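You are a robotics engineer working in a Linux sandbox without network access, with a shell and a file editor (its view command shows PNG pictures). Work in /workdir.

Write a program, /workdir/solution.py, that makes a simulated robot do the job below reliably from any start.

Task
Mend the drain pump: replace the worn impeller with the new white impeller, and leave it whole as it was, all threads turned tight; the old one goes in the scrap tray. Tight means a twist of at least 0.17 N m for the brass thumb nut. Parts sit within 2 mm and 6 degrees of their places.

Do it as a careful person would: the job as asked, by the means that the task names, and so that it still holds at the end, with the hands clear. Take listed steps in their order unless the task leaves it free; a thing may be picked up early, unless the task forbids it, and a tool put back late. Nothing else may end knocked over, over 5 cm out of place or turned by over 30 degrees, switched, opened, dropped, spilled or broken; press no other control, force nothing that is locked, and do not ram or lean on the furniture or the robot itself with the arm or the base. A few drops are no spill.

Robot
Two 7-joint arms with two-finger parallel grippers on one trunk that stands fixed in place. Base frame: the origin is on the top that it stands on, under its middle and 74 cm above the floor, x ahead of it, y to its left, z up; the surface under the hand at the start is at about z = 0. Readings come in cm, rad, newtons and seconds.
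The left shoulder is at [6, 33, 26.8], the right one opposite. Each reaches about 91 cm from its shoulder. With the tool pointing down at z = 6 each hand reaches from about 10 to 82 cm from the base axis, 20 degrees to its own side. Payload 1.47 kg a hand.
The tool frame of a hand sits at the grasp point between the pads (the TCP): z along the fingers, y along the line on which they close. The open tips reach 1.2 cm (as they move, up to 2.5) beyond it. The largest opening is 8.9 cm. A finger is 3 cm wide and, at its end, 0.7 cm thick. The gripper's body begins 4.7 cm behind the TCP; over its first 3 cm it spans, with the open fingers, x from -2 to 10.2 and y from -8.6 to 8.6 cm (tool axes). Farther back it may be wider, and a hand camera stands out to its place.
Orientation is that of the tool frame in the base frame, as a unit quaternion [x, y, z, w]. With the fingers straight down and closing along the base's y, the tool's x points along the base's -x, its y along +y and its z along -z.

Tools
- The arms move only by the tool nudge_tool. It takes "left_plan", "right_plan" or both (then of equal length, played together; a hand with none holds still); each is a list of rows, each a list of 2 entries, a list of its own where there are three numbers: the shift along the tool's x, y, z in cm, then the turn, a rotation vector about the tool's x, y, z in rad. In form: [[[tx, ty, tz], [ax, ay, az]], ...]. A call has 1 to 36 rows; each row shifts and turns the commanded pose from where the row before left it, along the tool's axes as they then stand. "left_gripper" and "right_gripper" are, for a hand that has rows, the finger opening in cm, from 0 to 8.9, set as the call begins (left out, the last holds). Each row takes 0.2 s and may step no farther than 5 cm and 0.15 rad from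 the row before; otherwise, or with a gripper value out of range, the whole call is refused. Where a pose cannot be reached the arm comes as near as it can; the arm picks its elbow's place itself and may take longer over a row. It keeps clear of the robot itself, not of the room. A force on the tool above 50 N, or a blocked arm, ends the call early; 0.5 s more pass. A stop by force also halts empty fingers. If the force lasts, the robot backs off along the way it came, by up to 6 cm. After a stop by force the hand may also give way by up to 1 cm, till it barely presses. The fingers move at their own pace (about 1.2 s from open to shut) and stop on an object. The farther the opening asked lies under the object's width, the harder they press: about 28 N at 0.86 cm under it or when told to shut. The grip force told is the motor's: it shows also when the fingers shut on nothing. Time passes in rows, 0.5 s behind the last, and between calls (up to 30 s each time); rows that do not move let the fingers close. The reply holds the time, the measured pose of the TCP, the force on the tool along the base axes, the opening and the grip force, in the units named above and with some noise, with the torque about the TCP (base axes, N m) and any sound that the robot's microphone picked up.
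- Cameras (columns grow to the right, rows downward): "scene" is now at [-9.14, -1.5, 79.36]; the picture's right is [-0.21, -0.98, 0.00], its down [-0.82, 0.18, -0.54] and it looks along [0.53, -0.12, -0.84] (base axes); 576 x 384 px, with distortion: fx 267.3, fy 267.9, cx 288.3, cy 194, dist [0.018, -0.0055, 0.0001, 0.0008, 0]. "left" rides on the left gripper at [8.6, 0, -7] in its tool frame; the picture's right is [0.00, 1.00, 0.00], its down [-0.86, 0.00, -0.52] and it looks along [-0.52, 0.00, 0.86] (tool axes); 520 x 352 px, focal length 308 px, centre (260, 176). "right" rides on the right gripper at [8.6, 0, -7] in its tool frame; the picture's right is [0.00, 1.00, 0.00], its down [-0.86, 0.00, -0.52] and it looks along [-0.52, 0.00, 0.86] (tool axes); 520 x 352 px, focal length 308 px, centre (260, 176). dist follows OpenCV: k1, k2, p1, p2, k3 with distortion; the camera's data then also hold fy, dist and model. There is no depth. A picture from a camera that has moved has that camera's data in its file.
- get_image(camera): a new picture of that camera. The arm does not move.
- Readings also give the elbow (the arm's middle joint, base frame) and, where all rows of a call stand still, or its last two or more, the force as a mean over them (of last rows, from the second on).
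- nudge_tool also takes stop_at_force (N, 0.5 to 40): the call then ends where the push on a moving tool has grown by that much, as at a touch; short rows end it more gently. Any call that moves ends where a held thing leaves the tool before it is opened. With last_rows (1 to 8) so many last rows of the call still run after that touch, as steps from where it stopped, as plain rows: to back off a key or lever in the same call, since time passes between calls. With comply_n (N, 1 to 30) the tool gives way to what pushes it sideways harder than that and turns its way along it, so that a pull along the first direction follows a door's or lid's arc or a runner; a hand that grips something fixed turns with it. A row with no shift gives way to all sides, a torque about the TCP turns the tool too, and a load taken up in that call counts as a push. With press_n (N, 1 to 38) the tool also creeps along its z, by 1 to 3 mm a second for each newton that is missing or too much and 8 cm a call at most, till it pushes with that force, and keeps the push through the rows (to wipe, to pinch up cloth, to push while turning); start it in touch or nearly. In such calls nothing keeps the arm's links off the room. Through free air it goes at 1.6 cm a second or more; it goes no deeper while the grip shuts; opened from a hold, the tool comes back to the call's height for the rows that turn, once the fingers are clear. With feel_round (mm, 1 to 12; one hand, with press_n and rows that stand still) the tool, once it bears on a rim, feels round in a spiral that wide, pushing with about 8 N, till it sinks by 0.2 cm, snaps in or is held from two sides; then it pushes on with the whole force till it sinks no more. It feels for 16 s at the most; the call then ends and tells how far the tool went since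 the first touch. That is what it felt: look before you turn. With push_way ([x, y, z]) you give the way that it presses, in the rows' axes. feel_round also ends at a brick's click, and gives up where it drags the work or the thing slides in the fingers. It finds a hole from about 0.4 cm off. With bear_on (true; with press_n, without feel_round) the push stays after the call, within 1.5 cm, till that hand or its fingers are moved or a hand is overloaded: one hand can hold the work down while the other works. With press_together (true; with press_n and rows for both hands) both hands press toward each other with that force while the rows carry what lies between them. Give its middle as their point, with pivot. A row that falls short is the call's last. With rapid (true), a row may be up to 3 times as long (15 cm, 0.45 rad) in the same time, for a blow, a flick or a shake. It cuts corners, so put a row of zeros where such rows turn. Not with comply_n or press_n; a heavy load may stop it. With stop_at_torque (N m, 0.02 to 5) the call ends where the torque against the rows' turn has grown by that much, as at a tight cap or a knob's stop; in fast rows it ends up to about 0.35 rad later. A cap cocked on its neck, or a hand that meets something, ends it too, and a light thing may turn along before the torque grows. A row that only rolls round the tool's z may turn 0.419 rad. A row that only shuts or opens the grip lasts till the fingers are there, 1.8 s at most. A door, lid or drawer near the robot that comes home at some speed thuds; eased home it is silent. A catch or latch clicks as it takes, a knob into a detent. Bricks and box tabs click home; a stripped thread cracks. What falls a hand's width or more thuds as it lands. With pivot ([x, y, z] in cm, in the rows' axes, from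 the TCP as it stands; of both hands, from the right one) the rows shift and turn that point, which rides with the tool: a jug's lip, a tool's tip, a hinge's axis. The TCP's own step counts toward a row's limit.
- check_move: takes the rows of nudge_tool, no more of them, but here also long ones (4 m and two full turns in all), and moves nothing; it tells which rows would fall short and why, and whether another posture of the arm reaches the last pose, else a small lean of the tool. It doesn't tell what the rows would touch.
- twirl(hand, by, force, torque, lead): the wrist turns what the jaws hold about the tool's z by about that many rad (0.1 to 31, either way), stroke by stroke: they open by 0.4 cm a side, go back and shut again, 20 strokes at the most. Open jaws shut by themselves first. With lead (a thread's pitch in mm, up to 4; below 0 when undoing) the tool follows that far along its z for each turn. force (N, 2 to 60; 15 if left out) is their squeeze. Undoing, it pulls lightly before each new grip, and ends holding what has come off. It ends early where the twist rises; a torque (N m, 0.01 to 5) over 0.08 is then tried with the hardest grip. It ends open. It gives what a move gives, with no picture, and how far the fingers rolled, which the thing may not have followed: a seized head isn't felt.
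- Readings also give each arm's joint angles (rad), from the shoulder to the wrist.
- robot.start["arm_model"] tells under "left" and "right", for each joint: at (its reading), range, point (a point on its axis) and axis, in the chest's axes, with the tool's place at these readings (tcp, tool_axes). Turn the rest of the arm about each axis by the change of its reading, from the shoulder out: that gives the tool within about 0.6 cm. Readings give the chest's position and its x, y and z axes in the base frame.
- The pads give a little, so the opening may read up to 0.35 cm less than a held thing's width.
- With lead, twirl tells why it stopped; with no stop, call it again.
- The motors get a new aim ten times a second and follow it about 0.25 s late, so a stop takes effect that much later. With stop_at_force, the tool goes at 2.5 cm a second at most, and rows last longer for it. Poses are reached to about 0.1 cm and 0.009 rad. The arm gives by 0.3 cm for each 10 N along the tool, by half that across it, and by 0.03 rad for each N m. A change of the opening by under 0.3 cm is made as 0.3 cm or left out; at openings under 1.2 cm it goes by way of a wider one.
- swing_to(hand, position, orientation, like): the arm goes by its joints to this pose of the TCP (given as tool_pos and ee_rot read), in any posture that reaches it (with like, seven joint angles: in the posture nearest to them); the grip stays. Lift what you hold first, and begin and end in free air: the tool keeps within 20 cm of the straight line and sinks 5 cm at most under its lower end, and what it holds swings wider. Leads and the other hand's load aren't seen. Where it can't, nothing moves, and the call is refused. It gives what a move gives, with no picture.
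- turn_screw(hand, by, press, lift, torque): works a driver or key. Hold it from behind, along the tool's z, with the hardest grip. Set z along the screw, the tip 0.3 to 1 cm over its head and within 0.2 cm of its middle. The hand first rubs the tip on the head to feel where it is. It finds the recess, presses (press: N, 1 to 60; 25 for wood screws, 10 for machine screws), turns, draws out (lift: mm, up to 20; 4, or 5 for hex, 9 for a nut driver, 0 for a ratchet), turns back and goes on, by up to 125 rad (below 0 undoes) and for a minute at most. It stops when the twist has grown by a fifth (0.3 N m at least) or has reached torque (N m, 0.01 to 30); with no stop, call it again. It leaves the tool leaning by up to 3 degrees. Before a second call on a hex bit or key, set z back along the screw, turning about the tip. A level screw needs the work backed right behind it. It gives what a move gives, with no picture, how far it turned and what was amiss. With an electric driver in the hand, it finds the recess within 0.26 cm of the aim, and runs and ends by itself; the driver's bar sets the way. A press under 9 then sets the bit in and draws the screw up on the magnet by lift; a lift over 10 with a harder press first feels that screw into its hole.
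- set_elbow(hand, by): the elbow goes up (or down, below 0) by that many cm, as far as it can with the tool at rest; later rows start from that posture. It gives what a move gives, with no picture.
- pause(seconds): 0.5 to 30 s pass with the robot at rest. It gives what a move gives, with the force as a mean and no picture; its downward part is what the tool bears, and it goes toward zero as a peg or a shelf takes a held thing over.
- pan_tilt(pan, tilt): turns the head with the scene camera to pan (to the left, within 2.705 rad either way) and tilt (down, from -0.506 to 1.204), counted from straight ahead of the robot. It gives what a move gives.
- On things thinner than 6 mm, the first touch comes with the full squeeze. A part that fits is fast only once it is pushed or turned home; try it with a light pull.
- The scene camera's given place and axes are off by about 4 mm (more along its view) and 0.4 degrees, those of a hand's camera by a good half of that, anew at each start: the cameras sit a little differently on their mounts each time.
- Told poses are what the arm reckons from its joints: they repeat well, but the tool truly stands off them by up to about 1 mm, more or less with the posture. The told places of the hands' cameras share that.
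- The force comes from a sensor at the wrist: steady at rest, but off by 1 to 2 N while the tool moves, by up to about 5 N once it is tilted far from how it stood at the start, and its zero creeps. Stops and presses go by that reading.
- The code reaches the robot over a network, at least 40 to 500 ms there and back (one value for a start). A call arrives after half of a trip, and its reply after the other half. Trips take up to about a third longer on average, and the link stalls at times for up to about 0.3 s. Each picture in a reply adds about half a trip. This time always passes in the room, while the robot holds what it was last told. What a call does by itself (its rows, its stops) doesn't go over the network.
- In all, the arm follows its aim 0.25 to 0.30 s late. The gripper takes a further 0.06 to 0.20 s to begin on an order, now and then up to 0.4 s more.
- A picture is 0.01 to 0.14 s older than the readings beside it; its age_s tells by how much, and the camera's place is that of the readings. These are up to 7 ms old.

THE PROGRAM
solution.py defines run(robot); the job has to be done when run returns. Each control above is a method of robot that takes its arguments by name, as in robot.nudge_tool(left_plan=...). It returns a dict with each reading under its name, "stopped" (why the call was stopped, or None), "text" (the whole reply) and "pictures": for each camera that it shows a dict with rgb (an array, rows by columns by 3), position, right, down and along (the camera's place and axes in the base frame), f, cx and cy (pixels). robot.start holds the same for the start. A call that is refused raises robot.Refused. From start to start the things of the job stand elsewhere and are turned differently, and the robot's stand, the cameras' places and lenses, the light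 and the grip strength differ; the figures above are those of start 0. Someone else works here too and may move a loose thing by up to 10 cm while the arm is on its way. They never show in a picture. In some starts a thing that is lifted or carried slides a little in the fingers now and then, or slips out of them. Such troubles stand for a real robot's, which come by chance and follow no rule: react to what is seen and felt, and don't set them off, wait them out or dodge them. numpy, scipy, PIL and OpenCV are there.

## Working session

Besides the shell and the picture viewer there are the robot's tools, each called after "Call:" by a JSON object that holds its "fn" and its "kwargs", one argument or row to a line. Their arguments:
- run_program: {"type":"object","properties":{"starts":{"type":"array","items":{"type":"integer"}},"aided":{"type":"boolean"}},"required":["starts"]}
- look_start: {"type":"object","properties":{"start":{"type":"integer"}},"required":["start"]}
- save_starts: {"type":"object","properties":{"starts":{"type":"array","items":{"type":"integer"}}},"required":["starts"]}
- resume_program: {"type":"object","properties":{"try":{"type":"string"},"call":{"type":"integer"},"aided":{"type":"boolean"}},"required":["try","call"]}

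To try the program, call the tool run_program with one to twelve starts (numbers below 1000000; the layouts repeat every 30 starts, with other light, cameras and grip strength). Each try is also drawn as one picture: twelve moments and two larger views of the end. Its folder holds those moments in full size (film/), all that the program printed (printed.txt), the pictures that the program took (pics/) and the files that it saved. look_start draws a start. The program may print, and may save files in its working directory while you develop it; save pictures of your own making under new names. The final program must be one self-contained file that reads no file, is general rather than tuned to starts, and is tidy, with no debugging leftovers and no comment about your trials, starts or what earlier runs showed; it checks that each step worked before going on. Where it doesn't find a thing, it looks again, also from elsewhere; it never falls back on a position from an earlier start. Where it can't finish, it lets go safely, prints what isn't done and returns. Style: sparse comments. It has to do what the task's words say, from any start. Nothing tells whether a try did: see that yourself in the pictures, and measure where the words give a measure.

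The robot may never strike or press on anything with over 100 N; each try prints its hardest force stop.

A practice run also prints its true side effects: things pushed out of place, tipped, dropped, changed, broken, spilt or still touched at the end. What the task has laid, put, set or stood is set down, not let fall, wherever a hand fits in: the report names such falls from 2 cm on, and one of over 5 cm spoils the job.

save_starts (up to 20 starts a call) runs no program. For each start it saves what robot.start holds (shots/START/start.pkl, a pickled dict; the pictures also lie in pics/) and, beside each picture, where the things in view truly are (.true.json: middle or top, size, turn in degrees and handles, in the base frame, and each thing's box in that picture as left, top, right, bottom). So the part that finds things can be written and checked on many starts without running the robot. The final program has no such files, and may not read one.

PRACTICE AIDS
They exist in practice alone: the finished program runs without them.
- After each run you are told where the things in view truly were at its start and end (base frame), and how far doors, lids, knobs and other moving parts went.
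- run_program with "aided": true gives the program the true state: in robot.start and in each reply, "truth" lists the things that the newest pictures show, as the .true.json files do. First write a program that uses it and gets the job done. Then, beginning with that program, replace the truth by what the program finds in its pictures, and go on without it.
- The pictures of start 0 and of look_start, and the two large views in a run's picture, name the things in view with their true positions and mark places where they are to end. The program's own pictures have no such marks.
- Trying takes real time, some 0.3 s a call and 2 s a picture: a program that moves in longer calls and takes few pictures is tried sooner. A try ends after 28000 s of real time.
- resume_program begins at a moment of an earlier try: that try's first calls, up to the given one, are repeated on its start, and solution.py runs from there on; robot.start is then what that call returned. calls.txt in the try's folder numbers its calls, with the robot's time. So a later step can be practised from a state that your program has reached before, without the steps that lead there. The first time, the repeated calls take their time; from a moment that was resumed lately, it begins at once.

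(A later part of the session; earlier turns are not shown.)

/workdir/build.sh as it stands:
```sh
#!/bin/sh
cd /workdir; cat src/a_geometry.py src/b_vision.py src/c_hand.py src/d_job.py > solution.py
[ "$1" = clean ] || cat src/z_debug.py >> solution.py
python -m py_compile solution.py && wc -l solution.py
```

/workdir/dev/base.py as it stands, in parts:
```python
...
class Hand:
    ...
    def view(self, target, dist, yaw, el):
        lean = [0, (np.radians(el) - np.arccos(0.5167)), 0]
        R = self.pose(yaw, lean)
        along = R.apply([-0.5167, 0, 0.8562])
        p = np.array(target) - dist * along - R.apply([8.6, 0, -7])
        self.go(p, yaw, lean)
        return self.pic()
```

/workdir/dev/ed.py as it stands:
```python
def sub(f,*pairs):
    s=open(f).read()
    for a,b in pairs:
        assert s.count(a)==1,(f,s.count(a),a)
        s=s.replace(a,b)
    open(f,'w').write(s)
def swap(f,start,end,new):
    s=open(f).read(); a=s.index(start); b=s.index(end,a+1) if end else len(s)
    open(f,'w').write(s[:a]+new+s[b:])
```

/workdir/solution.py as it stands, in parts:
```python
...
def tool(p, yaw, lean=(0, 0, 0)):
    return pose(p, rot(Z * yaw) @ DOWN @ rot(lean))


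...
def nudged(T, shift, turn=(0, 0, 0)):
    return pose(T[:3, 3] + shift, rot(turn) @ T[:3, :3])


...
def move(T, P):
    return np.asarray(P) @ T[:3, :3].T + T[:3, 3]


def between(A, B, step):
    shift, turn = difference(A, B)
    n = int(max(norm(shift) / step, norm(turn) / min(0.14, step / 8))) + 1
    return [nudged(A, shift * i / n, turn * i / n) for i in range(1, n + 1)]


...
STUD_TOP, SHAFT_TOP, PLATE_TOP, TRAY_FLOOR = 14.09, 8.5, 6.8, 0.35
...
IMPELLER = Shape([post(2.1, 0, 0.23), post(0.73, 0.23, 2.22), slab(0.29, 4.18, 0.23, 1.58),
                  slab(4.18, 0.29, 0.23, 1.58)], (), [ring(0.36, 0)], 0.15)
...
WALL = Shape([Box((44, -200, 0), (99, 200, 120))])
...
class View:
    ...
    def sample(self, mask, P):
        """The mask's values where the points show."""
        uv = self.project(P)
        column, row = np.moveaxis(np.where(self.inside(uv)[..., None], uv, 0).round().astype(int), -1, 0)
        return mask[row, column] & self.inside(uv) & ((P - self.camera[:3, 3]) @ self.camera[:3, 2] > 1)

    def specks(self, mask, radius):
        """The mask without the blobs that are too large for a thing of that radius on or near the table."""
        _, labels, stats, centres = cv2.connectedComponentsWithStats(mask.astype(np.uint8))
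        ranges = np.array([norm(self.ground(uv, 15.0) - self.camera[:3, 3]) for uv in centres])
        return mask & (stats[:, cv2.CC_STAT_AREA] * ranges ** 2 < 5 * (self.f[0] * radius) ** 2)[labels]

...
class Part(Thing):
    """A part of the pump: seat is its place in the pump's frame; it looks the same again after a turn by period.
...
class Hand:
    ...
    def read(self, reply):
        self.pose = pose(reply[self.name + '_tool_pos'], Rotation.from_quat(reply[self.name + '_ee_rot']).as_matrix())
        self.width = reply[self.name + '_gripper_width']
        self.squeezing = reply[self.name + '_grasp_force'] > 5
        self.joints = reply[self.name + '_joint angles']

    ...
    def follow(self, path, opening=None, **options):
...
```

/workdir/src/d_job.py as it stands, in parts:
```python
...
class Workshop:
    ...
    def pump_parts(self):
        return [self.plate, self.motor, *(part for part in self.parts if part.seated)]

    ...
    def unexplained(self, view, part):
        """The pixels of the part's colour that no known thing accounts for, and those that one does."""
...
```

```bash
cd /workdir && sed -n 1,380p src/d_job.py
```

```text
# The job

LEVEL = np.array([0.5, 0.5, 0.02, 0.002, 0.002, 0.15])
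MOUNTED = np.array([0.15, 0.15, 0.2, 0.03, 0.03, 0.1])
THREADED = np.array([0.02, 0.02, 0.3, 0.002, 0.002, 0.001])
RESTING = np.array([0.3, 0.3, 0.02, 0.005, 0.005, 0.15])
ANYHOW = np.array([0.3, 0.3, 0.3, 0.1, 0.1, 0.1])
GOOD_FIT = 0.38


class Workshop:
    """What is where, how the arms get about, and how things are found."""

    def __init__(self, robot):
        self.robot = robot
        self.hands = [Hand(robot, 'left'), Hand(robot, 'right')]
        self.hand = self.table = self.bench = None
        self.repeats, self.dice = 0, np.random.default_rng(0)
        self.nuts = [Part(f'{side} thumb nut', NUT, 'brass brown white', (0, y, 12.8), 0,
                          [(Z * 0.95, 2.5, 12), (Z * 0.75, 2.5, 12)], 0.64)
                     for side, y in zip(('first', 'second'), STUDS)]
        self.lid = Part('lid', LID, 'blue', Z * 11.4, np.pi, [(Z * 3.95, 3.05, 12), (Z * 1.0, 4.76, 4)], 2.1)
        self.housing = Part('housing', HOUSING, 'pale white brown', Z * PLATE_TOP, TURN,
                            [(Z * 4.3, 4.4, 12), (np.array([-4.6, 0, 1.42]), 2.2, 2)], 0.65)
        self.worn, self.new = (Part(name, IMPELLER, colours, Z * PLATE_TOP, np.pi / 2,
                                    [(Z * 0.9, 4.2, 4), (Z * 0.12, 4.2, 12)], 0.65)
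                               for name, colours in (('worn impeller', 'brown'), ('white impeller', 'white pale brown')))
        self.parts = [*self.nuts, self.lid, self.housing, self.worn, self.new]
        for part in self.parts:
            part.seated = part is not self.new
        self.plate, self.motor = Thing('pump', PLATE, 'pale'), Thing('motor', MOTOR, 'brown brass white pale')
        self.tray, self.leaflet = Thing('scrap tray', TRAY, 'red'), Thing('leaflet', LEAFLET, ' '.join(COLOURS))
        self.columns = [(MAST, pose(-X))] + [(ARM_BASE, pose([*hand.base, 0])) for hand in self.hands]
        self.things = [*self.parts, self.plate, self.motor, self.tray, self.leaflet]

    # What is where

    def standing(self, *leaving):
        held = [hand.load for hand in self.hands]
        return [t for t in self.things if t.pose is not None and t not in (*leaving, *held)]

    def items(self, *leaving):
        return [(t.shape, t.pose) for t in self.standing(*leaving)]

    def missing(self):
        return any(part.pose is None for part in self.parts)

    def room(self, margin, *leaving):
        items = self.items(*leaving) + self.columns
        if self.plate.pose is not None:
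            items += [(shape, self.plate.pose) for shape in [WALL] + [HEAP] * self.missing()]
        return Room(items, margin, margin / 2)

    def pump_parts(self):
        return [self.plate, self.motor, *(part for part in self.parts if part.seated)]

    def place_pump(self, T):
        self.plate.pose = self.motor.pose = T
        for part in self.parts:
            if part.seated:
                part.pose = T @ part.seat

    def pump_outlines(self, views):
        """The pump as it is now assembled, in the form that adjust takes."""
        shown = [t for t in self.pump_parts() if t is not self.motor and not (t.shape is IMPELLER and self.housing.seated)]
        return [(view, t.shape, t.pose, [(o.shape, o.pose) for o in shown if o is not t])
                for view in views for t in shown]

    # Moving about

    def route(self, T, opening=None, hand=None):
        pump = pose(X * 20) if self.plate.pose is None else self.plate.pose
        rooms = [self.room(margin) for margin in (3.0, 1.5, 0.25)]
        return (hand or self.hand).route(T, rooms, pump, opening, 10.0 if self.missing() else 6.0)

    def straighten(self, hand):
        """Bring the arm into its usual posture; a flipped one swings back high over the bench."""
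        if hand.flipped():
            place = [38.0, np.clip(hand.polar(hand.aim)[1], -0.8, 0.8), 38.0]
            T = hand.poses([[*place, place[1] + hand.side * hand.roll(hand.aim), 0, 0, 0]])[0]
            hand.follow(self.route(T, hand=hand))
            hand.resync()
            if hand.flipped() and hand.pose[2, 3] > 25:
                hand.unflip(*place)
        hand.raise_elbow()

    def travel(self, T, opening=None, hand=None):
        hand = hand or self.hand
        self.straighten(hand)
        hand.glide(self.route(T, opening, hand), opening)

    def stand_aside(self, hand):
        aside = tool((22, 64 * hand.side, 38), 2.2 * hand.side)
        if distance(hand.pose, aside) > 3:
            self.travel(aside, hand=hand)

    def use(self, hand):
        if hand is not self.hand:
            if self.hand:
                self.stand_aside(self.hand)
            self.hand = hand
        if hand.pump is None:
            self.calibrate()
        self.place_pump(hand.pump)

    def jitter(self):
        """Noise for the costs of choices, so that a step which keeps failing is tried in other ways."""
        return self.repeats * self.dice.random()

    def hands_for(self, *poses):
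        """Both hands, the one first that reaches all the poses more easily."""
        def effort(hand):
            radii = np.array([hand.polar(T)[0] for T in poses])
            to_other_arm = min(norm(T[:2, 3] - hand.base * [1, -1]) for T in poses)
            return (max(0, 25 - radii.min(), radii.max() - 66, 29 - to_other_arm) * 10
                    + (hand is not self.hand) * 20 + abs(radii[0] - 45) + 30 * self.jitter())
        return sorted(self.hands, key=effort)

    def ranked(self, grips, leaving, hand):
        """Of the grips (tool pose, width, cost), those that leave the arm room; the cheapest first."""
        rooms = [self.room(margin, *leaving) for margin in (0.25, 1.25, 3.0)]
        on_bench, wrist = Room(self.items() + [(WALL, self.plate.pose)], 2.0, 0), sphere(150) * 12 - Z * 31
        out = []
        for T, width, cost in grips:
            strain = hand.strain(T)
            if strain > 1 or slant(T) > 0.4 and on_bench.clearance(move(T, wrist)) < 0:
                continue
            points = gripper_points(width + PLAY)
            P = move(T, np.vstack([points, points - Z * 3, points - Z * 6]))
            if rooms[0].admits(P) and rooms[0].clearance(P[-len(points):]) > -0.05:
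                cost += 2 * (rooms[1].clearance(P) < -0.05) + (rooms[2].clearance(P) < -0.05)
                cost += 3 * strain ** 2 + 2 * slant(T) ** 2 + 0.15 * abs(hand.roll(T) - hand.roll(hand.aim))
                out.append((T, width, cost + self.jitter()))
        return sorted(out, key=lambda grip: grip[2])

    # Looking

    def overview(self, pan=0.0, tilt_down=1.0):
        for hand in self.hands:
            self.stand_aside(hand)
        self.robot.pan_tilt(pan=pan, tilt=tilt_down)
        return View(self.robot.get_image(camera='scene')['pictures']['scene'])

    def circle(self, point, height):
        """Views of the point from four sides, from about that height over it."""
        hand, room, views = self.hand, self.room(2.0), []
        rolls = np.array([0.6, 2.1, 3.6, 5.1])
        for roll in rolls if hand.roll(hand.aim) < np.pi else rolls[::-1]:
            options = []
            for shift in np.mgrid[-21:22:3, -21:22:3].reshape(2, -1).T:
                p = point + [*shift, height]
                T = tool(p, hand.polar(pose(p))[1] + hand.side * roll)
                T = raised(T, max(0, -room.clearance(move(T, hand.bulk(7.0)))))
                seen = move(inv(T @ hand.mount), point)
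                off_axis = max(0, np.arccos(seen[2] / norm(seen)) - 0.4)
                cost = norm(shift) + 0.7 * T[2, 3] + 30 * hand.strain(T) ** 2 + 40 * off_axis
                options.append((cost + 3 * self.jitter() + 200 * (T[0, 3] < 4 or T[2, 3] > 42), T))
            self.travel(min(options, key=lambda option: option[0])[1], 7.0)
            views.append(hand.look())
        return views

    def survey(self):
        for pan, tilt_down in ((0.0, 1.0), (0.35, 0.9), (-0.35, 0.9), (0.0, 1.2)):
            view = self.table = self.overview(pan, tilt_down)
            self.bench = hulls(blobs(view.mask('wood'))[:1], view.size)
            for _, T in match_blobs(view, LID, view.mask('blue'), self.bench, self.lid.seat[2, 3], 0.35):
                if norm(T[:2, 3]) < 70 and self.find_pump(view, T @ inv(self.lid.seat)):
                    return
        raise Mishap('the pump was not found')

    def find_pump(self, view, T):
        """Take T as a guess at the pump's pose, note what stands around it, and check it from close by."""
        self.place_pump(T)
        free = shrunk(self.bench, 2) & view.unhidden([(t.shape, t.pose) for t in self.pump_parts()])
        boards = match_blobs(view, LEAFLET, ~view.mask('wood'), free, least=0.7)
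        self.leaflet.pose = next((A for _, A in boards if A[0, 3] > 30), None)
        self.tray.pose = self.tray_in(view)
        try:
            self.use(self.hands_for(T)[0])
        except Mishap:
            return False
        return True

    def calibrate(self):
        """Fit the pump's pose and the camera's place on the hand to views from four sides."""
        hand = self.hand
        views = self.circle(move(self.plate.pose, Z * 11), 12.0)
        guesses, mount, fits = [self.plate.pose], hand.mount, []
        if not any(other.pump is not None for other in self.hands):
            lids = [match_blobs(view, LID, view.mask('blue'), view.unhidden(), self.lid.seat[2, 3], 0.35)[:1]
                    for view in views]
            guesses = [T @ inv(self.lid.seat) @ upright(0 * Z, yaw)
                       for _, T in sorted(sum(lids, []), key=lambda f: -f[0])[:2] for yaw in (0, np.pi)]

        def scene(x, guess):
            self.place_pump(nudged(guess, x[:3], Z * x[3]))
            for view in views:
                view.camera = view.tool @ mount @ pose(x[4:7], rot(x[7:]))
            return self.pump_outlines(views)

        for guess in guesses:
            spread = [1, 1, 0.05, 0.1, 0.3, 0.3, 0.3, 0.008, 0.008, 0.008]
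            x, score = adjust(lambda x: scene(x, guess), spread, (18, 8, 4, 3, 2, 1.5, 1.5))
            outlet = [view.share('pale', shape, T, others) for view, shape, T, others in scene(x, guess)
                      if shape is HOUSING]
            fits.append((score + 0.25 * sum(outlet), score, x, guess))
        _, score, x, guess = max(fits, key=lambda fit: fit[0], default=(0, 0, None, None))
        if score < 0.45:
            raise Mishap('the pump was not seen where it was expected')
        scene(x, guess)
        hand.pump, hand.mount = self.plate.pose, mount @ pose(x[4:7], rot(x[7:]))

    def searches(self, thing):
        """Sets of views: round the thing's last known place, from the head, then all over the bench."""
        x, y = self.plate.pose[:2, 3]
        spots = [None, (x + 5, y), (22, 12), (22, -12), (x + 12, 38), (x + 12, -38), None]
        for spot in spots if thing.last is None else [thing.last[:2], *spots]:
            if spot is None:
                yield [self.overview()]
            else:
                self.use(self.hands_for(pose([*spot, 0]))[0])
                yield self.circle(np.array([*spot, 0]), 25.0)

    def tray_in(self, view):
        trays = match_blobs(view, TRAY, view.mask('red'), view.unhidden(self.items(self.tray)), least=0.62)
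        return next((T for _, T in trays if self.table.sample(self.bench, T[:3, 3])), None)

    def find_tray(self):
        for views in self.searches(self.tray):
            for view in views:
                self.tray.pose = self.tray_in(view)
                if self.tray.pose is not None:
                    return
        raise Mishap('the scrap tray was not found')

    def unexplained(self, view, part):
        """The pixels of the part's colour that no known thing accounts for, and those that one does."""
        mask = view.mask(part.colour)
        alike = [(t.shape, t.pose) for t in self.standing(part) if part.colour in t.colours]
        known = ~view.unhidden(alike, 3)
        if part.colour not in self.plate.colours:
            tops = [(t.shape, t.pose) for t in self.pump_parts() if part.colour not in t.colours]
            known &= ~view.silhouette(*tops) | ~view.unhidden([item for item in alike if item[0] is not MOTOR], 3)
        return mask & ~known, mask & known

    def clues(self, part, views):
        """Points on or over the bench at which the views show something like the part; the likeliest first."""
        P = Room(self.items(part, self.leaflet), 0, 0).ground()[::2, ::2]
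        on_bench = self.table.sample(self.bench, P * [1, 1, 0])
        on_bench &= (P[..., 0] > 0) & (move(inv(self.plate.pose), P)[..., 0] < WALL.corners[0, 0] - 2)
        tall = self.columns + [item for item in self.items() if item[0] is LEAFLET]
        on_bench &= Room(tall, min(part.radius, 2.0), 0).top[::2, ::2] == 0
        P = P + Z * part.centre[2]
        votes = np.mean([view.sample(view.specks(self.unexplained(view, part)[0], part.radius), P) for view in views], 0)
        size = min(part.radius, 3.5)
        votes, out = (blur(votes, size) - blur(votes, 3 * size)) * on_bench, []
        while votes.max() > 0.1 and len(out) < 4:
            out.append(P.reshape(-1, 3)[votes.argmax()])
            votes[norm((P - out[-1])[..., :2], axis=2) < part.radius + 1] = 0
        return out

    def find(self, part):
        tried = []
        for wide in self.searches(part):
            for clue in self.clues(part, wide)[:3]:
                if all(norm(clue - other) > 2.5 for other in tried):
                    tried.append(clue)
                    self.use(self.hands_for(pose(clue))[0])
                    views = self.circle(clue, 12.0)
                    seeds = [seed for seed in self.clues(part, views) if norm((seed - clue)[:2]) < 8]
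                    if any(self.identify(part, views, seed) for seed in seeds[:2]):
                        return
        raise Mishap(f'the {part.name} was not found')

    def identify(self, part, views, seed):
        """Work out how the part lies at the seed, if that is what shows there."""
        others, evidence, fits = self.items(part), [], []
        taller = [(Shape([solid]), T) for shape, T in others for solid in shape.solids
                  if move(T, solid.corners)[:, 2].max() > seed[2]]
        for view in views:
            blob, doubtful = self.unexplained(view, part)
            free = view.unhidden(taller) & ~doubtful
            near = view.silhouette((Shape([post(part.radius + 0.7, -part.radius, part.radius)]), pose(seed)))
            evidence.append((view, blob & free & near, free))
        if sum(np.count_nonzero(blob) > 60 for _, blob, _ in evidence) < 2:
            return False
        room, seat = Room(others, 0, 0), self.plate.pose @ part.seat

        def gap(T):
            P = move(T, part.shape.corners)
            return min(P[:, 2].min(), room.clearance(P), key=abs)

        loose = match_freely(part, seed, evidence)
        resting = [raised(T, -gap(T)) for T in map(part.settled, loose) if abs(gap(T)) < 1.0]
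        seated = [seat] if distance(seat, pose(seed)) < 6 else []
        for guesses, spread, bonus in ((loose, ANYHOW, 0), (resting, RESTING, 0.06), (seated, MOUNTED, 0.06)):
            for guess in guesses:
                T, score = refine(views, part.shape, guess, spread, others)
                match = overlap(part.shape, T, evidence)
                if score > GOOD_FIT and match > 0.45:
                    sunk = np.clip(-move(T, part.points)[:, 2].min(), 0, 1)
                    fits.append((score + 0.5 * match + bonus - 0.5 * sunk, T))
        if not fits:
            return False
        T = max(fits, key=lambda fit: fit[0])[1]
        if tilt(T) < 0.08:
            T = upright(T[:3, 3], rotvec(T[:3, :3])[2])
        lowest = move(T, part.shape.corners)[:, 2].min()
        part.pose = raised(T, -lowest) if lowest < 0.2 else T
        shift = difference(seat, T)[0]
        part.seated = bool(tilt(T) < 0.15 and norm(shift[:2]) < 0.3 and shift[2] < (1.0 if part.shape is NUT else 0.3))
        return True

    def recognise(self, part):
        """Look at the part from close by and update its pose, unless it is hidden; it is lost if it is not there."""
        view, others, guesses, spread = self.hand.look(), self.items(part), [part.pose], LEVEL
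        if len(view.outline(part.shape, part.pose, others)[0]) < 20:
            return
        if part.seated and part.shape is NUT:
            guesses, spread = [raised(self.plate.pose @ part.seat, up) for up in (0, 0.35, 0.7)], THREADED
        T, score = max((refine([view], part.shape, guess, spread, others) for guess in guesses), key=lambda fit: fit[1])
        if score < GOOD_FIT * 0.9 or all(view.share(colour, part.shape, T, others) < 0.3 for colour in part.colours):
            part.lose(part.pose)
            raise Mishap(f'the {part.name} is not where it was')
        part.pose = T


class Job(Workshop):
    """The handling of the parts."""

    def steps(self):
        steps = [('find the pump', self.survey), ('find the white impeller', lambda: self.find(self.new))]
        for part in (*self.nuts, self.lid, self.housing):
            steps.append((f'take off the {part.name}', lambda part=part: self.transfer(part, self.park)))
        steps.append(('put the worn impeller in the scrap tray', lambda: self.transfer(self.worn, self.scrap)))
        for part in (self.new, self.housing, self.lid, *self.nuts):
            steps.append((f'fit the {part.name}', lambda part=part: self.transfer(part, self.fit)))
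        return steps

    def attempt(self, step):
        """Do the step, again after each mishap until one keeps coming back."""
        mishaps, self.repeats = Counter(), 0
        while True:
            try:
                if mishaps:
                    self.back_off()
                return step()
            except Mishap as mishap:
                self.repeats = mishaps[str(mishap)]
                mishaps[str(mishap)] += 1
                if self.repeats >= (2 if 'not found' in str(mishap) else 7):
                    raise
                print(f'Trying again: {mishap}.')

    def back_off(self):
        hand = self.hand
        if hand:
            if hand.squeezing and not hand.load:
                hand.grip(hand.width + PLAY)
            if hand.aim[2, 3] < 22:
                hand.touch(raised(hand.aim, 6.0) if hand.load else backed(hand.aim, 6.0), 15, 1.0)
            self.straighten(hand)

    def transfer(self, part, put):
        if self.hand.load is not part:
            if part is self.worn and self.tray.pose is None:
                self.find_tray()
            if part.pose is None:
                self.find(part)
            self.fetch(part)
        self.straighten(self.hand)
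        self.check_hold()
        put(part)

    # Picking up

    def choose_grip(self, part):
        """Switch to a hand that can grip the part and bring it on; return the tool's pose and the width."""
        T = part.pose
```

```bash
cd /workdir && sed -n 381,713p src/d_job.py
```

```text
        goals = [self.plate.pose] + [self.tray.pose] * (part is self.worn)
        for kind in [part.grips] * bool(part.seated or tilt(T) < 0.1) + [part.pinches] * (not part.seated):
            grips = self.clear_of_studs(kind(T)) if part.seated and part.shape is IMPELLER else kind(T)
            for hand in self.hands_for(T, *goals):
                options = []
                for grip, width, cost in self.ranked(grips, self.pump_parts() if part.seated else [part], hand)[:40]:
                    seats = self.seatings(part, inv(grip) @ T, hand)
                    crosswise = part in (self.lid, self.housing) and abs(grip[:3, 1] @ T[:3, 1]) < 0.5
                    options.append((cost + 2 * crosswise + (seats[0][2] if seats else 6), grip, width))
                for _, grip, width in sorted(options, key=lambda option: option[0]):
                    self.use(hand)
                    if hand.can_follow(self.route(backed(grip, 6.0), width + PLAY) + [grip]):
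                        return part.pose @ inv(T) @ grip, width
        if not part.seated:
            self.drag(part)
        part.lose(part.pose)
        raise Mishap(f'there was no room to grip the {part.name}')

    def drags(self, part, hand):
        """Poses of the shut fingers on top of the part, each with a shift that brings it into the open."""
        P, room, touches = move(part.pose, part.points), self.room(0.25, part), []
        top = P[P[:, 2] > P[:, 2].max() - 0.1].mean(0)
        for yaw, x, y in product(np.arange(16) * TURN / 16, np.arange(-4, 5) * 0.25, np.arange(-4, 4) * 0.25):
            tips = move(tool(0 * Z, yaw, (x, y, 0)), fingers(0).corners)
            lowest = tips[tips[:, 2] < tips[:, 2].min() + 0.05].mean(0)
            touches.append((tool(top - lowest, yaw, (x, y, 0)), -PLAY, 0))
        touches = self.ranked(touches, [part], hand)[:60]
        space = room.CELL * distance_transform_edt(room.top < P[:, 2].min() + 0.6).T

        def freedom(shift, enough):
            return np.minimum(space[tuple(room.cells(P + shift).T)], enough).mean()

        shifts = [rot(Z * TURN * k / 36) @ X * length for k in range(36) for length in (3, 6, 9, 12)]
        for shift in sorted(shifts, key=lambda s: 0.2 * norm(s) - freedom(s, 6) + 0.3 * self.jitter()):
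            way = np.linspace(0 * Z, shift, 13)
            if (freedom(shift, 6) > freedom(0, 6) + 1 and self.table.sample(self.bench, (top + 2 * shift) * [1, 1, 0])
                    and min(freedom(s, 1) for s in way) > freedom(0, 1) - 0.04):
                for T, _, _ in touches:
                    if room.admits(np.vstack([move(T, gripper_points(0)) + s for s in way])):
                        yield T, shift

    def drag(self, part):
        for hand in self.hands_for(part.pose):
            for T, shift in islice(self.drags(part, hand), 12):
                self.use(hand)
                if hand.can_follow(self.route(backed(T, 6.0)) + between(T, nudged(T, shift), 1.0)):
                    self.travel(backed(T, 6.0), 0)
                    hand.touch(T, 4)
                    hand.follow(between(hand.aim, nudged(hand.aim, shift), 0.4), press_n=4, push_way=(-T[2, :3]).tolist())
                    hand.touch(backed(hand.aim, 6.0), 15, 1.0)
                    part.pose = nudged(part.pose, shift)
                    return

    def clear_of_studs(self, grips):
        return [grip for grip in grips if abs(grip[0][:3, 1] @ self.plate.pose[:3, 1]) < 0.5]

    def seatings(self, part, held, hand):
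        """The grips that put the held part on its seat; none if it is not held squarely."""
        if slant(held) > 0.25 or abs(move(held, part.band)[0]) > 0.8:
            return []
        turns = {NUT: 16, IMPELLER: 4}.get(part.shape, 1)
        seat = self.plate.pose @ part.seat
        grips = [(seat @ upright(0 * Z, TURN * k / turns) @ inv(held), part.width, 0) for k in range(turns)]
        return self.ranked(self.clear_of_studs(grips) if part.shape is IMPELLER else grips, self.pump_parts(), hand)

    def fetch(self, part):
        grip, width = self.choose_grip(part)
        hand, held = self.hand, inv(grip) @ part.pose
        self.travel(backed(grip, 6.0), width + PLAY)
        self.recognise(part)
        grip = part.pose @ inv(held)
        hand.go(backed(grip, 3.0))
        if hand.touch(grip, 6):
            if not part.seated:
                part.lose(part.pose)
            raise Mishap(f'the fingers met something on the way to the {part.name}')
        self.recognise(part)
        if distance(grip @ held, part.pose) > 0.3:
            raise Mishap(f'the {part.name} has moved')
        if part.seated and part.shape is NUT:
            self.unscrew(part)
        else:
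            hand.grip(0)
        if abs(hand.width - width) > 0.4:
            part.lose(part.pose)
            raise Mishap(f'the fingers missed the {part.name}')
        hand.load, hand.held = part, inv(hand.pose) @ part.pose
        hand.held[1, 3] = held[1, 3]
        below = Room(self.items(), 0.5, 1.5).clearance(move(part.pose, part.points), 4.0)
        rise = max(-below, STUD_TOP + 1.5 - part.pose[2, 3] if part.seated and part.shape is not IMPELLER else 3.2)
        low = part.pose[2, 3] < 5
        overhung = low and Room(self.items(), 0.25, 0).clearance(move(hand.aim, hand.bulk())) < -4
        if hand.touch(backed(hand.aim, 6.0) if overhung else raised(hand.aim, rise), 40, 1.0 if low else 0.3):
            hand.release()
            part.lose(part.pose)
            raise Mishap(f'the {part.name} does not come free')
        part.seated = False

    def unscrew(self, nut):
        hand = self.hand
        for _ in range(7):
            before = hand.pose[2, 3]
            if 'come off' in hand.call('twirl', hand=hand.name, by=-31, force=25, lead=-1):
                nut.pose = raised(nut.pose, hand.pose[2, 3] - before)
                return
            hand.grip(nut.opening)
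            self.recognise(nut)
            hand.go(tool(move(nut.pose, Z * nut.reach), yaw_and_lean(hand.pose)[0]))
        raise Mishap(f'the {nut.name} does not come off its thread')

    def check_hold(self):
        """Measure how the load lies in the fingers, in case it has slid; return the view."""
        hand, part = self.hand, self.hand.load
        view = hand.look()
        last, y = hand.pose @ hand.held, hand.pose[:3, 1]
        x = np.cross(y, last[:3, 2]) if abs(y @ last[:3, 2]) < 0.5 else hand.pose[:3, 0]
        z = np.cross(x, y)
        axes, spin = np.c_[x, y, z], 0.2 if part.period else 0.001
        free = view.unhidden()
        evidence = [(view, view.mask(part.colour) & free & grown(view.silhouette((part.shape, last)), 35), free)]
        steps = [(0.3 * x, 0 * Z), (0.3 * z, 0 * Z), (0 * Z, 0.1 * y), (0 * Z, spin / 2 * z)]
        guess = climb(lambda T: overlap(part.shape, T, evidence), last, steps)[1]
        T, score = refine([view], part.shape, last, [0.03, 0.03, 0.01, 0.003, 0.005, spin / 10], axes=axes)
        for start in (last, guess):
            other, merit = refine([view], part.shape, start, [0.4, 0.04, 0.4, 0.01, 0.2, spin], axes=axes)
            if merit > score + 0.04:
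                T, score = other, merit
        hand.sure = score > GOOD_FIT * 0.8
        if hand.sure:
            hand.held = inv(hand.pose) @ T
        view.screens.append((part.shape, hand.pose @ hand.held))
        return view

    # Putting down

    def free_spots(self, part):
        """Tool poses that put the load on bare table near the pump, as upright as can be; the handiest first."""
        hand = self.hand
        _, lean, height = part.stance(hand.held, hand.width)
        yaw, pump = yaw_and_lean(hand.aim)[0], self.plate.pose[:2, 3]
        spots = [tool((x, y, height), yaw + turn, lean) for x in np.arange(10, 66, 2.0) for y in np.arange(-50, 52, 2.0)
                 for turn in np.arange(4) * np.pi / 2]
        spots.sort(key=lambda T: norm(T[:2, 3] - pump) + 2 * abs(hand.roll(T) - hand.roll(hand.aim))
                   + 4 * self.jitter())
        wood, bulk, wrist = self.table.mask('wood'), hand.bulk(hand.width + PLAY), sphere(150) * 12 - Z * 31
        on_bench = Room(self.items() + [(WALL, self.plate.pose)], 2.0, 0)
        askew = bool(tilt(tool(0 * Z, 0, lean) @ hand.held) > 0.05)
        for spacing, strain in [(9.0, 0.3)] * askew + [(5.0, 0.3), (3.5, 0.6), (2.0, 0.9)]:
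            around, apart = self.room(spacing / 2), self.room(spacing)
            for T in spots:
                outline = move(T @ hand.held, part.shape.corners) * [1, 1, 0]
                if (apart.clearance(outline) >= 0 and hand.strain(T) < strain
                        and self.table.sample(wood, outline).all() and around.clearance(move(T, bulk)) > -0.6
                        and (slant(T) < 0.4 or on_bench.clearance(move(T, wrist)) > 0)):
                    yield T

    def park(self, part):
        hand, refused = self.hand, []
        held = hand.held
        for T in self.free_spots(part):
            if any(distance(T, other) < 7 and norm(difference(T, other)[1]) < 1 for other in refused):
                continue
            refused.append(T)
            route = self.route(raised(T, 7.0))
            if hand.can_follow(route + [T]):
                hand.glide(route)
                P = move(T @ held, part.shape.corners)
                patch = Shape([Box((P.min(0) - 1.5) * [1, 1, 0], (P.max(0) + 1.5) * [1, 1, 0] + Z * 0.1)])
                if self.check_hold().share('other', patch, pose(), self.items()) < 0.1 + 0.04 * len(refused):
                    return self.set_down(part, T @ held, 0.0)
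        raise Mishap(f'there is no room to put the {part.name} down')

    def set_down(self, part, T, floor):
        """Lower the load at about the pose T till it touches the floor, let go, and see that it stands."""
        hand = self.hand

        def height(A):
            return move(A, hand.bulk())[:, 2].min() - floor

        def over(by):
            A = T @ inv(hand.held)
            return raised(A, by - height(A))

        hand.go(over(1.2))
        self.check_hold()
        touched = hand.touch(over(-0.7 - 0.3 * self.repeats), 4, 0.2)
        if not touched or height(hand.pose) > 0.5 + 0.3 * self.repeats:
            raise Mishap(f'the {part.name} did not meet the surface where it should')
        hand.release()
        hand.touch(backed(hand.aim, 6.0), 15, 1.0)
        if tilt(part.pose) > 0.25 or not hand.sure:
            part.lose(part.pose)
            raise Mishap(f'the {part.name} may not stand upright yet')
        part.pose = upright([*part.pose[:2, 3], floor], rotvec(part.pose[:3, :3])[2])
        self.recognise(part)

    def tray_spots(self, part):
        """Grips that put the load in the tray; a lean helps where the tray stands close to the arm's base."""
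        hand, tray = self.hand, self.tray.pose
        across = rot(Z * hand.polar(tray)[1]) @ Y
        return [(nudged(tray @ upright((x, y, TRAY_FLOOR + part.radius * lean), yaw), 0 * Z, across * lean)
                 @ inv(hand.held), part.width, np.hypot(x, y) / 3 + 8 * lean)
                for x in (-1.5, 0, 1.5) for y in (-2.5, 0, 2.5) for lean in (0, 0.2) for yaw in np.arange(8) * TURN / 8]

    def scrap(self, part):
        hand = self.hand
        for _ in range(4):
            tray = self.tray.pose
            if tray is None or slant(hand.held) > 0.35:
                break
            options = self.ranked(self.tray_spots(part), [], hand)
            route = options and self.route(raised(options[0][0], 10.0))
            if not options or not hand.can_follow(route + [options[0][0]]):
                break
            T = options[0][0] @ hand.held
            hand.glide(route)
            self.tray.pose = self.tray_in(self.check_hold())
            if self.tray.pose is None:
                self.tray.lose(tray)
            elif distance(tray, self.tray.pose) < 1.0:
                return self.set_down(part, nudged(T, difference(tray, self.tray.pose)[0]), TRAY_FLOOR)
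        self.park(part)
        raise Mishap(f'the {part.name} could not be brought to the tray')

    # Fitting

    def fit(self, part):
        hand = self.hand
        options = self.seatings(part, hand.held, hand)
        if not options or not hand.sure:
            self.park(part)
            raise Mishap(f'the {part.name} has to be gripped anew')
        seat = options[0][0] @ hand.held
        entry = (SHAFT_TOP if part.shape is IMPELLER else STUD_TOP) - seat[2, 3]
        started = {NUT: 0.8, IMPELLER: 1.25}.get(part.shape, 0.15)

        def gap():
            return (hand.pose @ hand.held)[2, 3] - seat[2, 3]

        self.travel(raised(seat @ inv(hand.held), entry + 2.0))
        for offset in (0 * X, 0 * X, X, -X, Y, -Y):
            self.check_hold()
            if not hand.sure or slant(hand.held) > 0.3:
                raise Mishap(f'the {part.name} has slid in the fingers')
            hand.go(raised(nudged(seat, 0.1 * offset) @ inv(hand.held), entry + 0.5), 1.0)
            hand.touch(raised(nudged(seat, 0.1 * offset) @ inv(hand.held), -0.4), 8, 0.25)
            if started <= gap() < 0.5:
                hand.press(10, 0.6, feel_round=2)
            if gap() < started:
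                break
            hand.touch(raised(hand.aim, entry + 1.5 - gap()), 30)
        else:
            self.park(part)
            raise Mishap(f'the {part.name} does not go on')
        if part.shape is IMPELLER:
            hand.touch(raised(hand.aim, -1.5), 20, 0.2)
        hand.release()
        part.seated = True
        if part.shape is NUT:
            self.tighten(part)
        elif part.shape is IMPELLER:
            self.push_home(part)
        hand.touch(raised(hand.aim, 6.0), 15, 1.0)
        self.check_seat(part, seat)

    def push_home(self, part):
        hand = self.hand
        top = part.seat[2, 3] + part.shape.height + fingertip(0)
        over = tool([*self.plate.pose[:2, 3], top], yaw_and_lean(hand.aim)[0])
        hand.touch(raised(hand.aim, 5.0), 15, 1.0)
        hand.go(raised(over, 2.0), opening=0)
        hand.grip(0)
        hand.touch(raised(over, -0.5), 6, 0.2)
        hand.press(27, 1.6)
        hand.press(38, 2.4)
        hand.go(raised(hand.aim, 3.0), 1.0)
        hand.grip(part.opening)

    def tighten(self, nut):
        hand = self.hand
        seat = self.plate.pose @ nut.seat

        def centre():
            hand.grip(nut.opening)
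            self.recognise(nut)
            hand.go(tool(move(nut.pose, Z * nut.reach), yaw_and_lean(hand.pose)[0]), 1.0)

        centre()
        for _ in range(6):
            stopped = hand.call('twirl', hand=hand.name, by=31, force=15, lead=1, torque=0.3)
            centre()
            if 'twist' in stopped or 'torque' in stopped:
                break
        for _ in range(5):
            start = tool(move(seat, Z * nut.reach), hand.polar(seat)[1] + hand.side * np.pi + 0.5)
            hand.glide(hand.route(start))
            hand.grip(0)
            if abs(hand.width - nut.width) > 0.4:
                raise Mishap(f'the {nut.name} is not on its stud')
            turn = [nudged(hand.aim, 0 * Z, -Z * angle) for angle in np.arange(0.03, 1.0, 0.03)]
            stopped = hand.follow(turn, stop_at_torque=0.27)
            hand.grip(nut.opening)
            if 'torque' in stopped:
                return
        raise Mishap(f'the {nut.name} does not get tight')

    def check_seat(self, part, seat):
        part.pose = seat
        spread = THREADED if part.shape is NUT else MOUNTED
        T, score = refine([self.hand.look()], part.shape, seat, spread, self.items(part, self.motor))
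        if score < GOOD_FIT or distance(seat, T) > 0.2:
            raise Mishap(f'the {part.name} is not on its seat')

    def withdraw(self):
        if self.hand:
            if self.hand.load:
                self.park(self.hand.load)
            self.stand_aside(self.hand)


def run(robot):
    job = Job(robot)
    steps = job.steps()
    try:
        while steps:
            job.attempt(steps[0][1])
            steps.pop(0)
    except (Mishap, robot.Refused) as trouble:
        print(f'Stopped: {trouble}. Not done: {"; ".join(name for name, _ in steps)}.')
    try:
        job.attempt(job.withdraw)
    except (Mishap, robot.Refused) as trouble:
        print(f'The arm could not withdraw: {trouble}.')
```

```bash
cd /workdir && cp -r src old/src_042 && cat > /tmp/e.py <<'EOF'
import sys; sys.path.insert(0, 'dev')
from ed import sub
sub('src/d_job.py',
 ("""        self.worn, self.new = (Part(name, IMPELLER, colours, Z * PLATE_TOP, np.pi / 2,
                                    [(Z * 0.9, 4.2, 4), (Z * 0.12, 4.2, 12)], 0.65)
                               for name, colours in (('worn impeller', 'brown'), ('white impeller', 'white pale brown')))
""", """        self.worn, self.new = (Part(f'{kind} impeller', IMPELLER, colours, Z * PLATE_TOP, np.pi / 2,
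                                    [(Z * 0.9, 4.2, 4), (Z * 0.12, 4.2, 12)], 0.65)
                               for kind, colours in (('worn', 'brown'), ('white', 'white pale brown')))
"""),
 ("""        shown = [t for t in self.pump_parts() if t is not self.motor and not (t.shape is IMPELLER and self.housing.seated)]
""", """        covered = [self.motor] + [self.worn, self.new] * self.housing.seated
        shown = [t for t in self.pump_parts() if t not in covered]
"""),
 ("""        on_bench &= (P[..., 0] > 0) & (move(inv(self.plate.pose), P)[..., 0] < WALL.corners[0, 0] - 2)
""", """        on_bench &= (P[..., 0] > 0) & (abs(P[..., 1]) < ASIDE)
        on_bench &= move(inv(self.plate.pose), P)[..., 0] < WALL.corners[0, 0] - 2
"""),
 ("""        votes = np.mean([view.sample(view.specks(self.unexplained(view, part)[0], part.radius), P) for view in views], 0)
""", """        votes = np.mean([v.sample(v.specks(self.unexplained(v, part)[0], part.radius), P) for v in views], 0)
"""),
 ("""        aside = tool((22, 64 * hand.side, 38), 2.2 * hand.side)
""", """        aside = tool((22, ASIDE * hand.side, 38), 2.2 * hand.side)
"""),
 ("""GOOD_FIT = 0.38
""", """GOOD_FIT = 0.38
ASIDE = 64.0  # a hand waits this far out, past the bench's end
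"""),
 ("""                    hand.follow(between(hand.aim, nudged(hand.aim, shift), 0.4), press_n=4, push_way=(-T[2, :3]).tolist())
""", """                    way = between(hand.aim, nudged(hand.aim, shift), 0.4)
                    hand.follow(way, press_n=4, push_way=(-T[2, :3]).tolist())
"""),
 ("""
LEVEL = np.array""", """
# How far a fit may shift a pose along x, y, z and turn it about them.
LEVEL = np.array"""),
)
EOF
python /tmp/e.py && ./build.sh clean && awk 'length>120{print FILENAME": "FNR": "length}' solution.py; python -m pyflakes solution.py 2>&1 | head; tail -5 solution.py; cat > /tmp/unused.py <<'EOF'
import ast, re
src = open('/workdir/solution.py').read(); t = ast.parse(src)
names = set()
for n in ast.walk(t):
    if isinstance(n, (ast.FunctionDef, ast.ClassDef)): names.add(n.name)
    elif isinstance(n, ast.Name) and isinstance(n.ctx, ast.Store): names.add(n.id)
    elif isinstance(n, ast.Attribute) and isinstance(n.ctx, ast.Store): names.add(n.attr)
    elif isinstance(n, ast.alias): names.add(n.asname or n.name)
    elif isinstance(n, ast.arg): names.add(n.arg)
print([n for n in sorted(names) if len(re.findall(r'\b' + re.escape(n) + r'\b', src)) < 2])
EOF
python /tmp/unused.py
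```

```text
1588 solution.py
python3.13: No module named pyflakes
        print(f'Stopped: {trouble}. Not done: {"; ".join(name for name, _ in steps)}.')
    try:
        job.attempt(job.withdraw)
    except (Mishap, robot.Refused) as trouble:
        print(f'The arm could not withdraw: {trouble}.')
['run']
```

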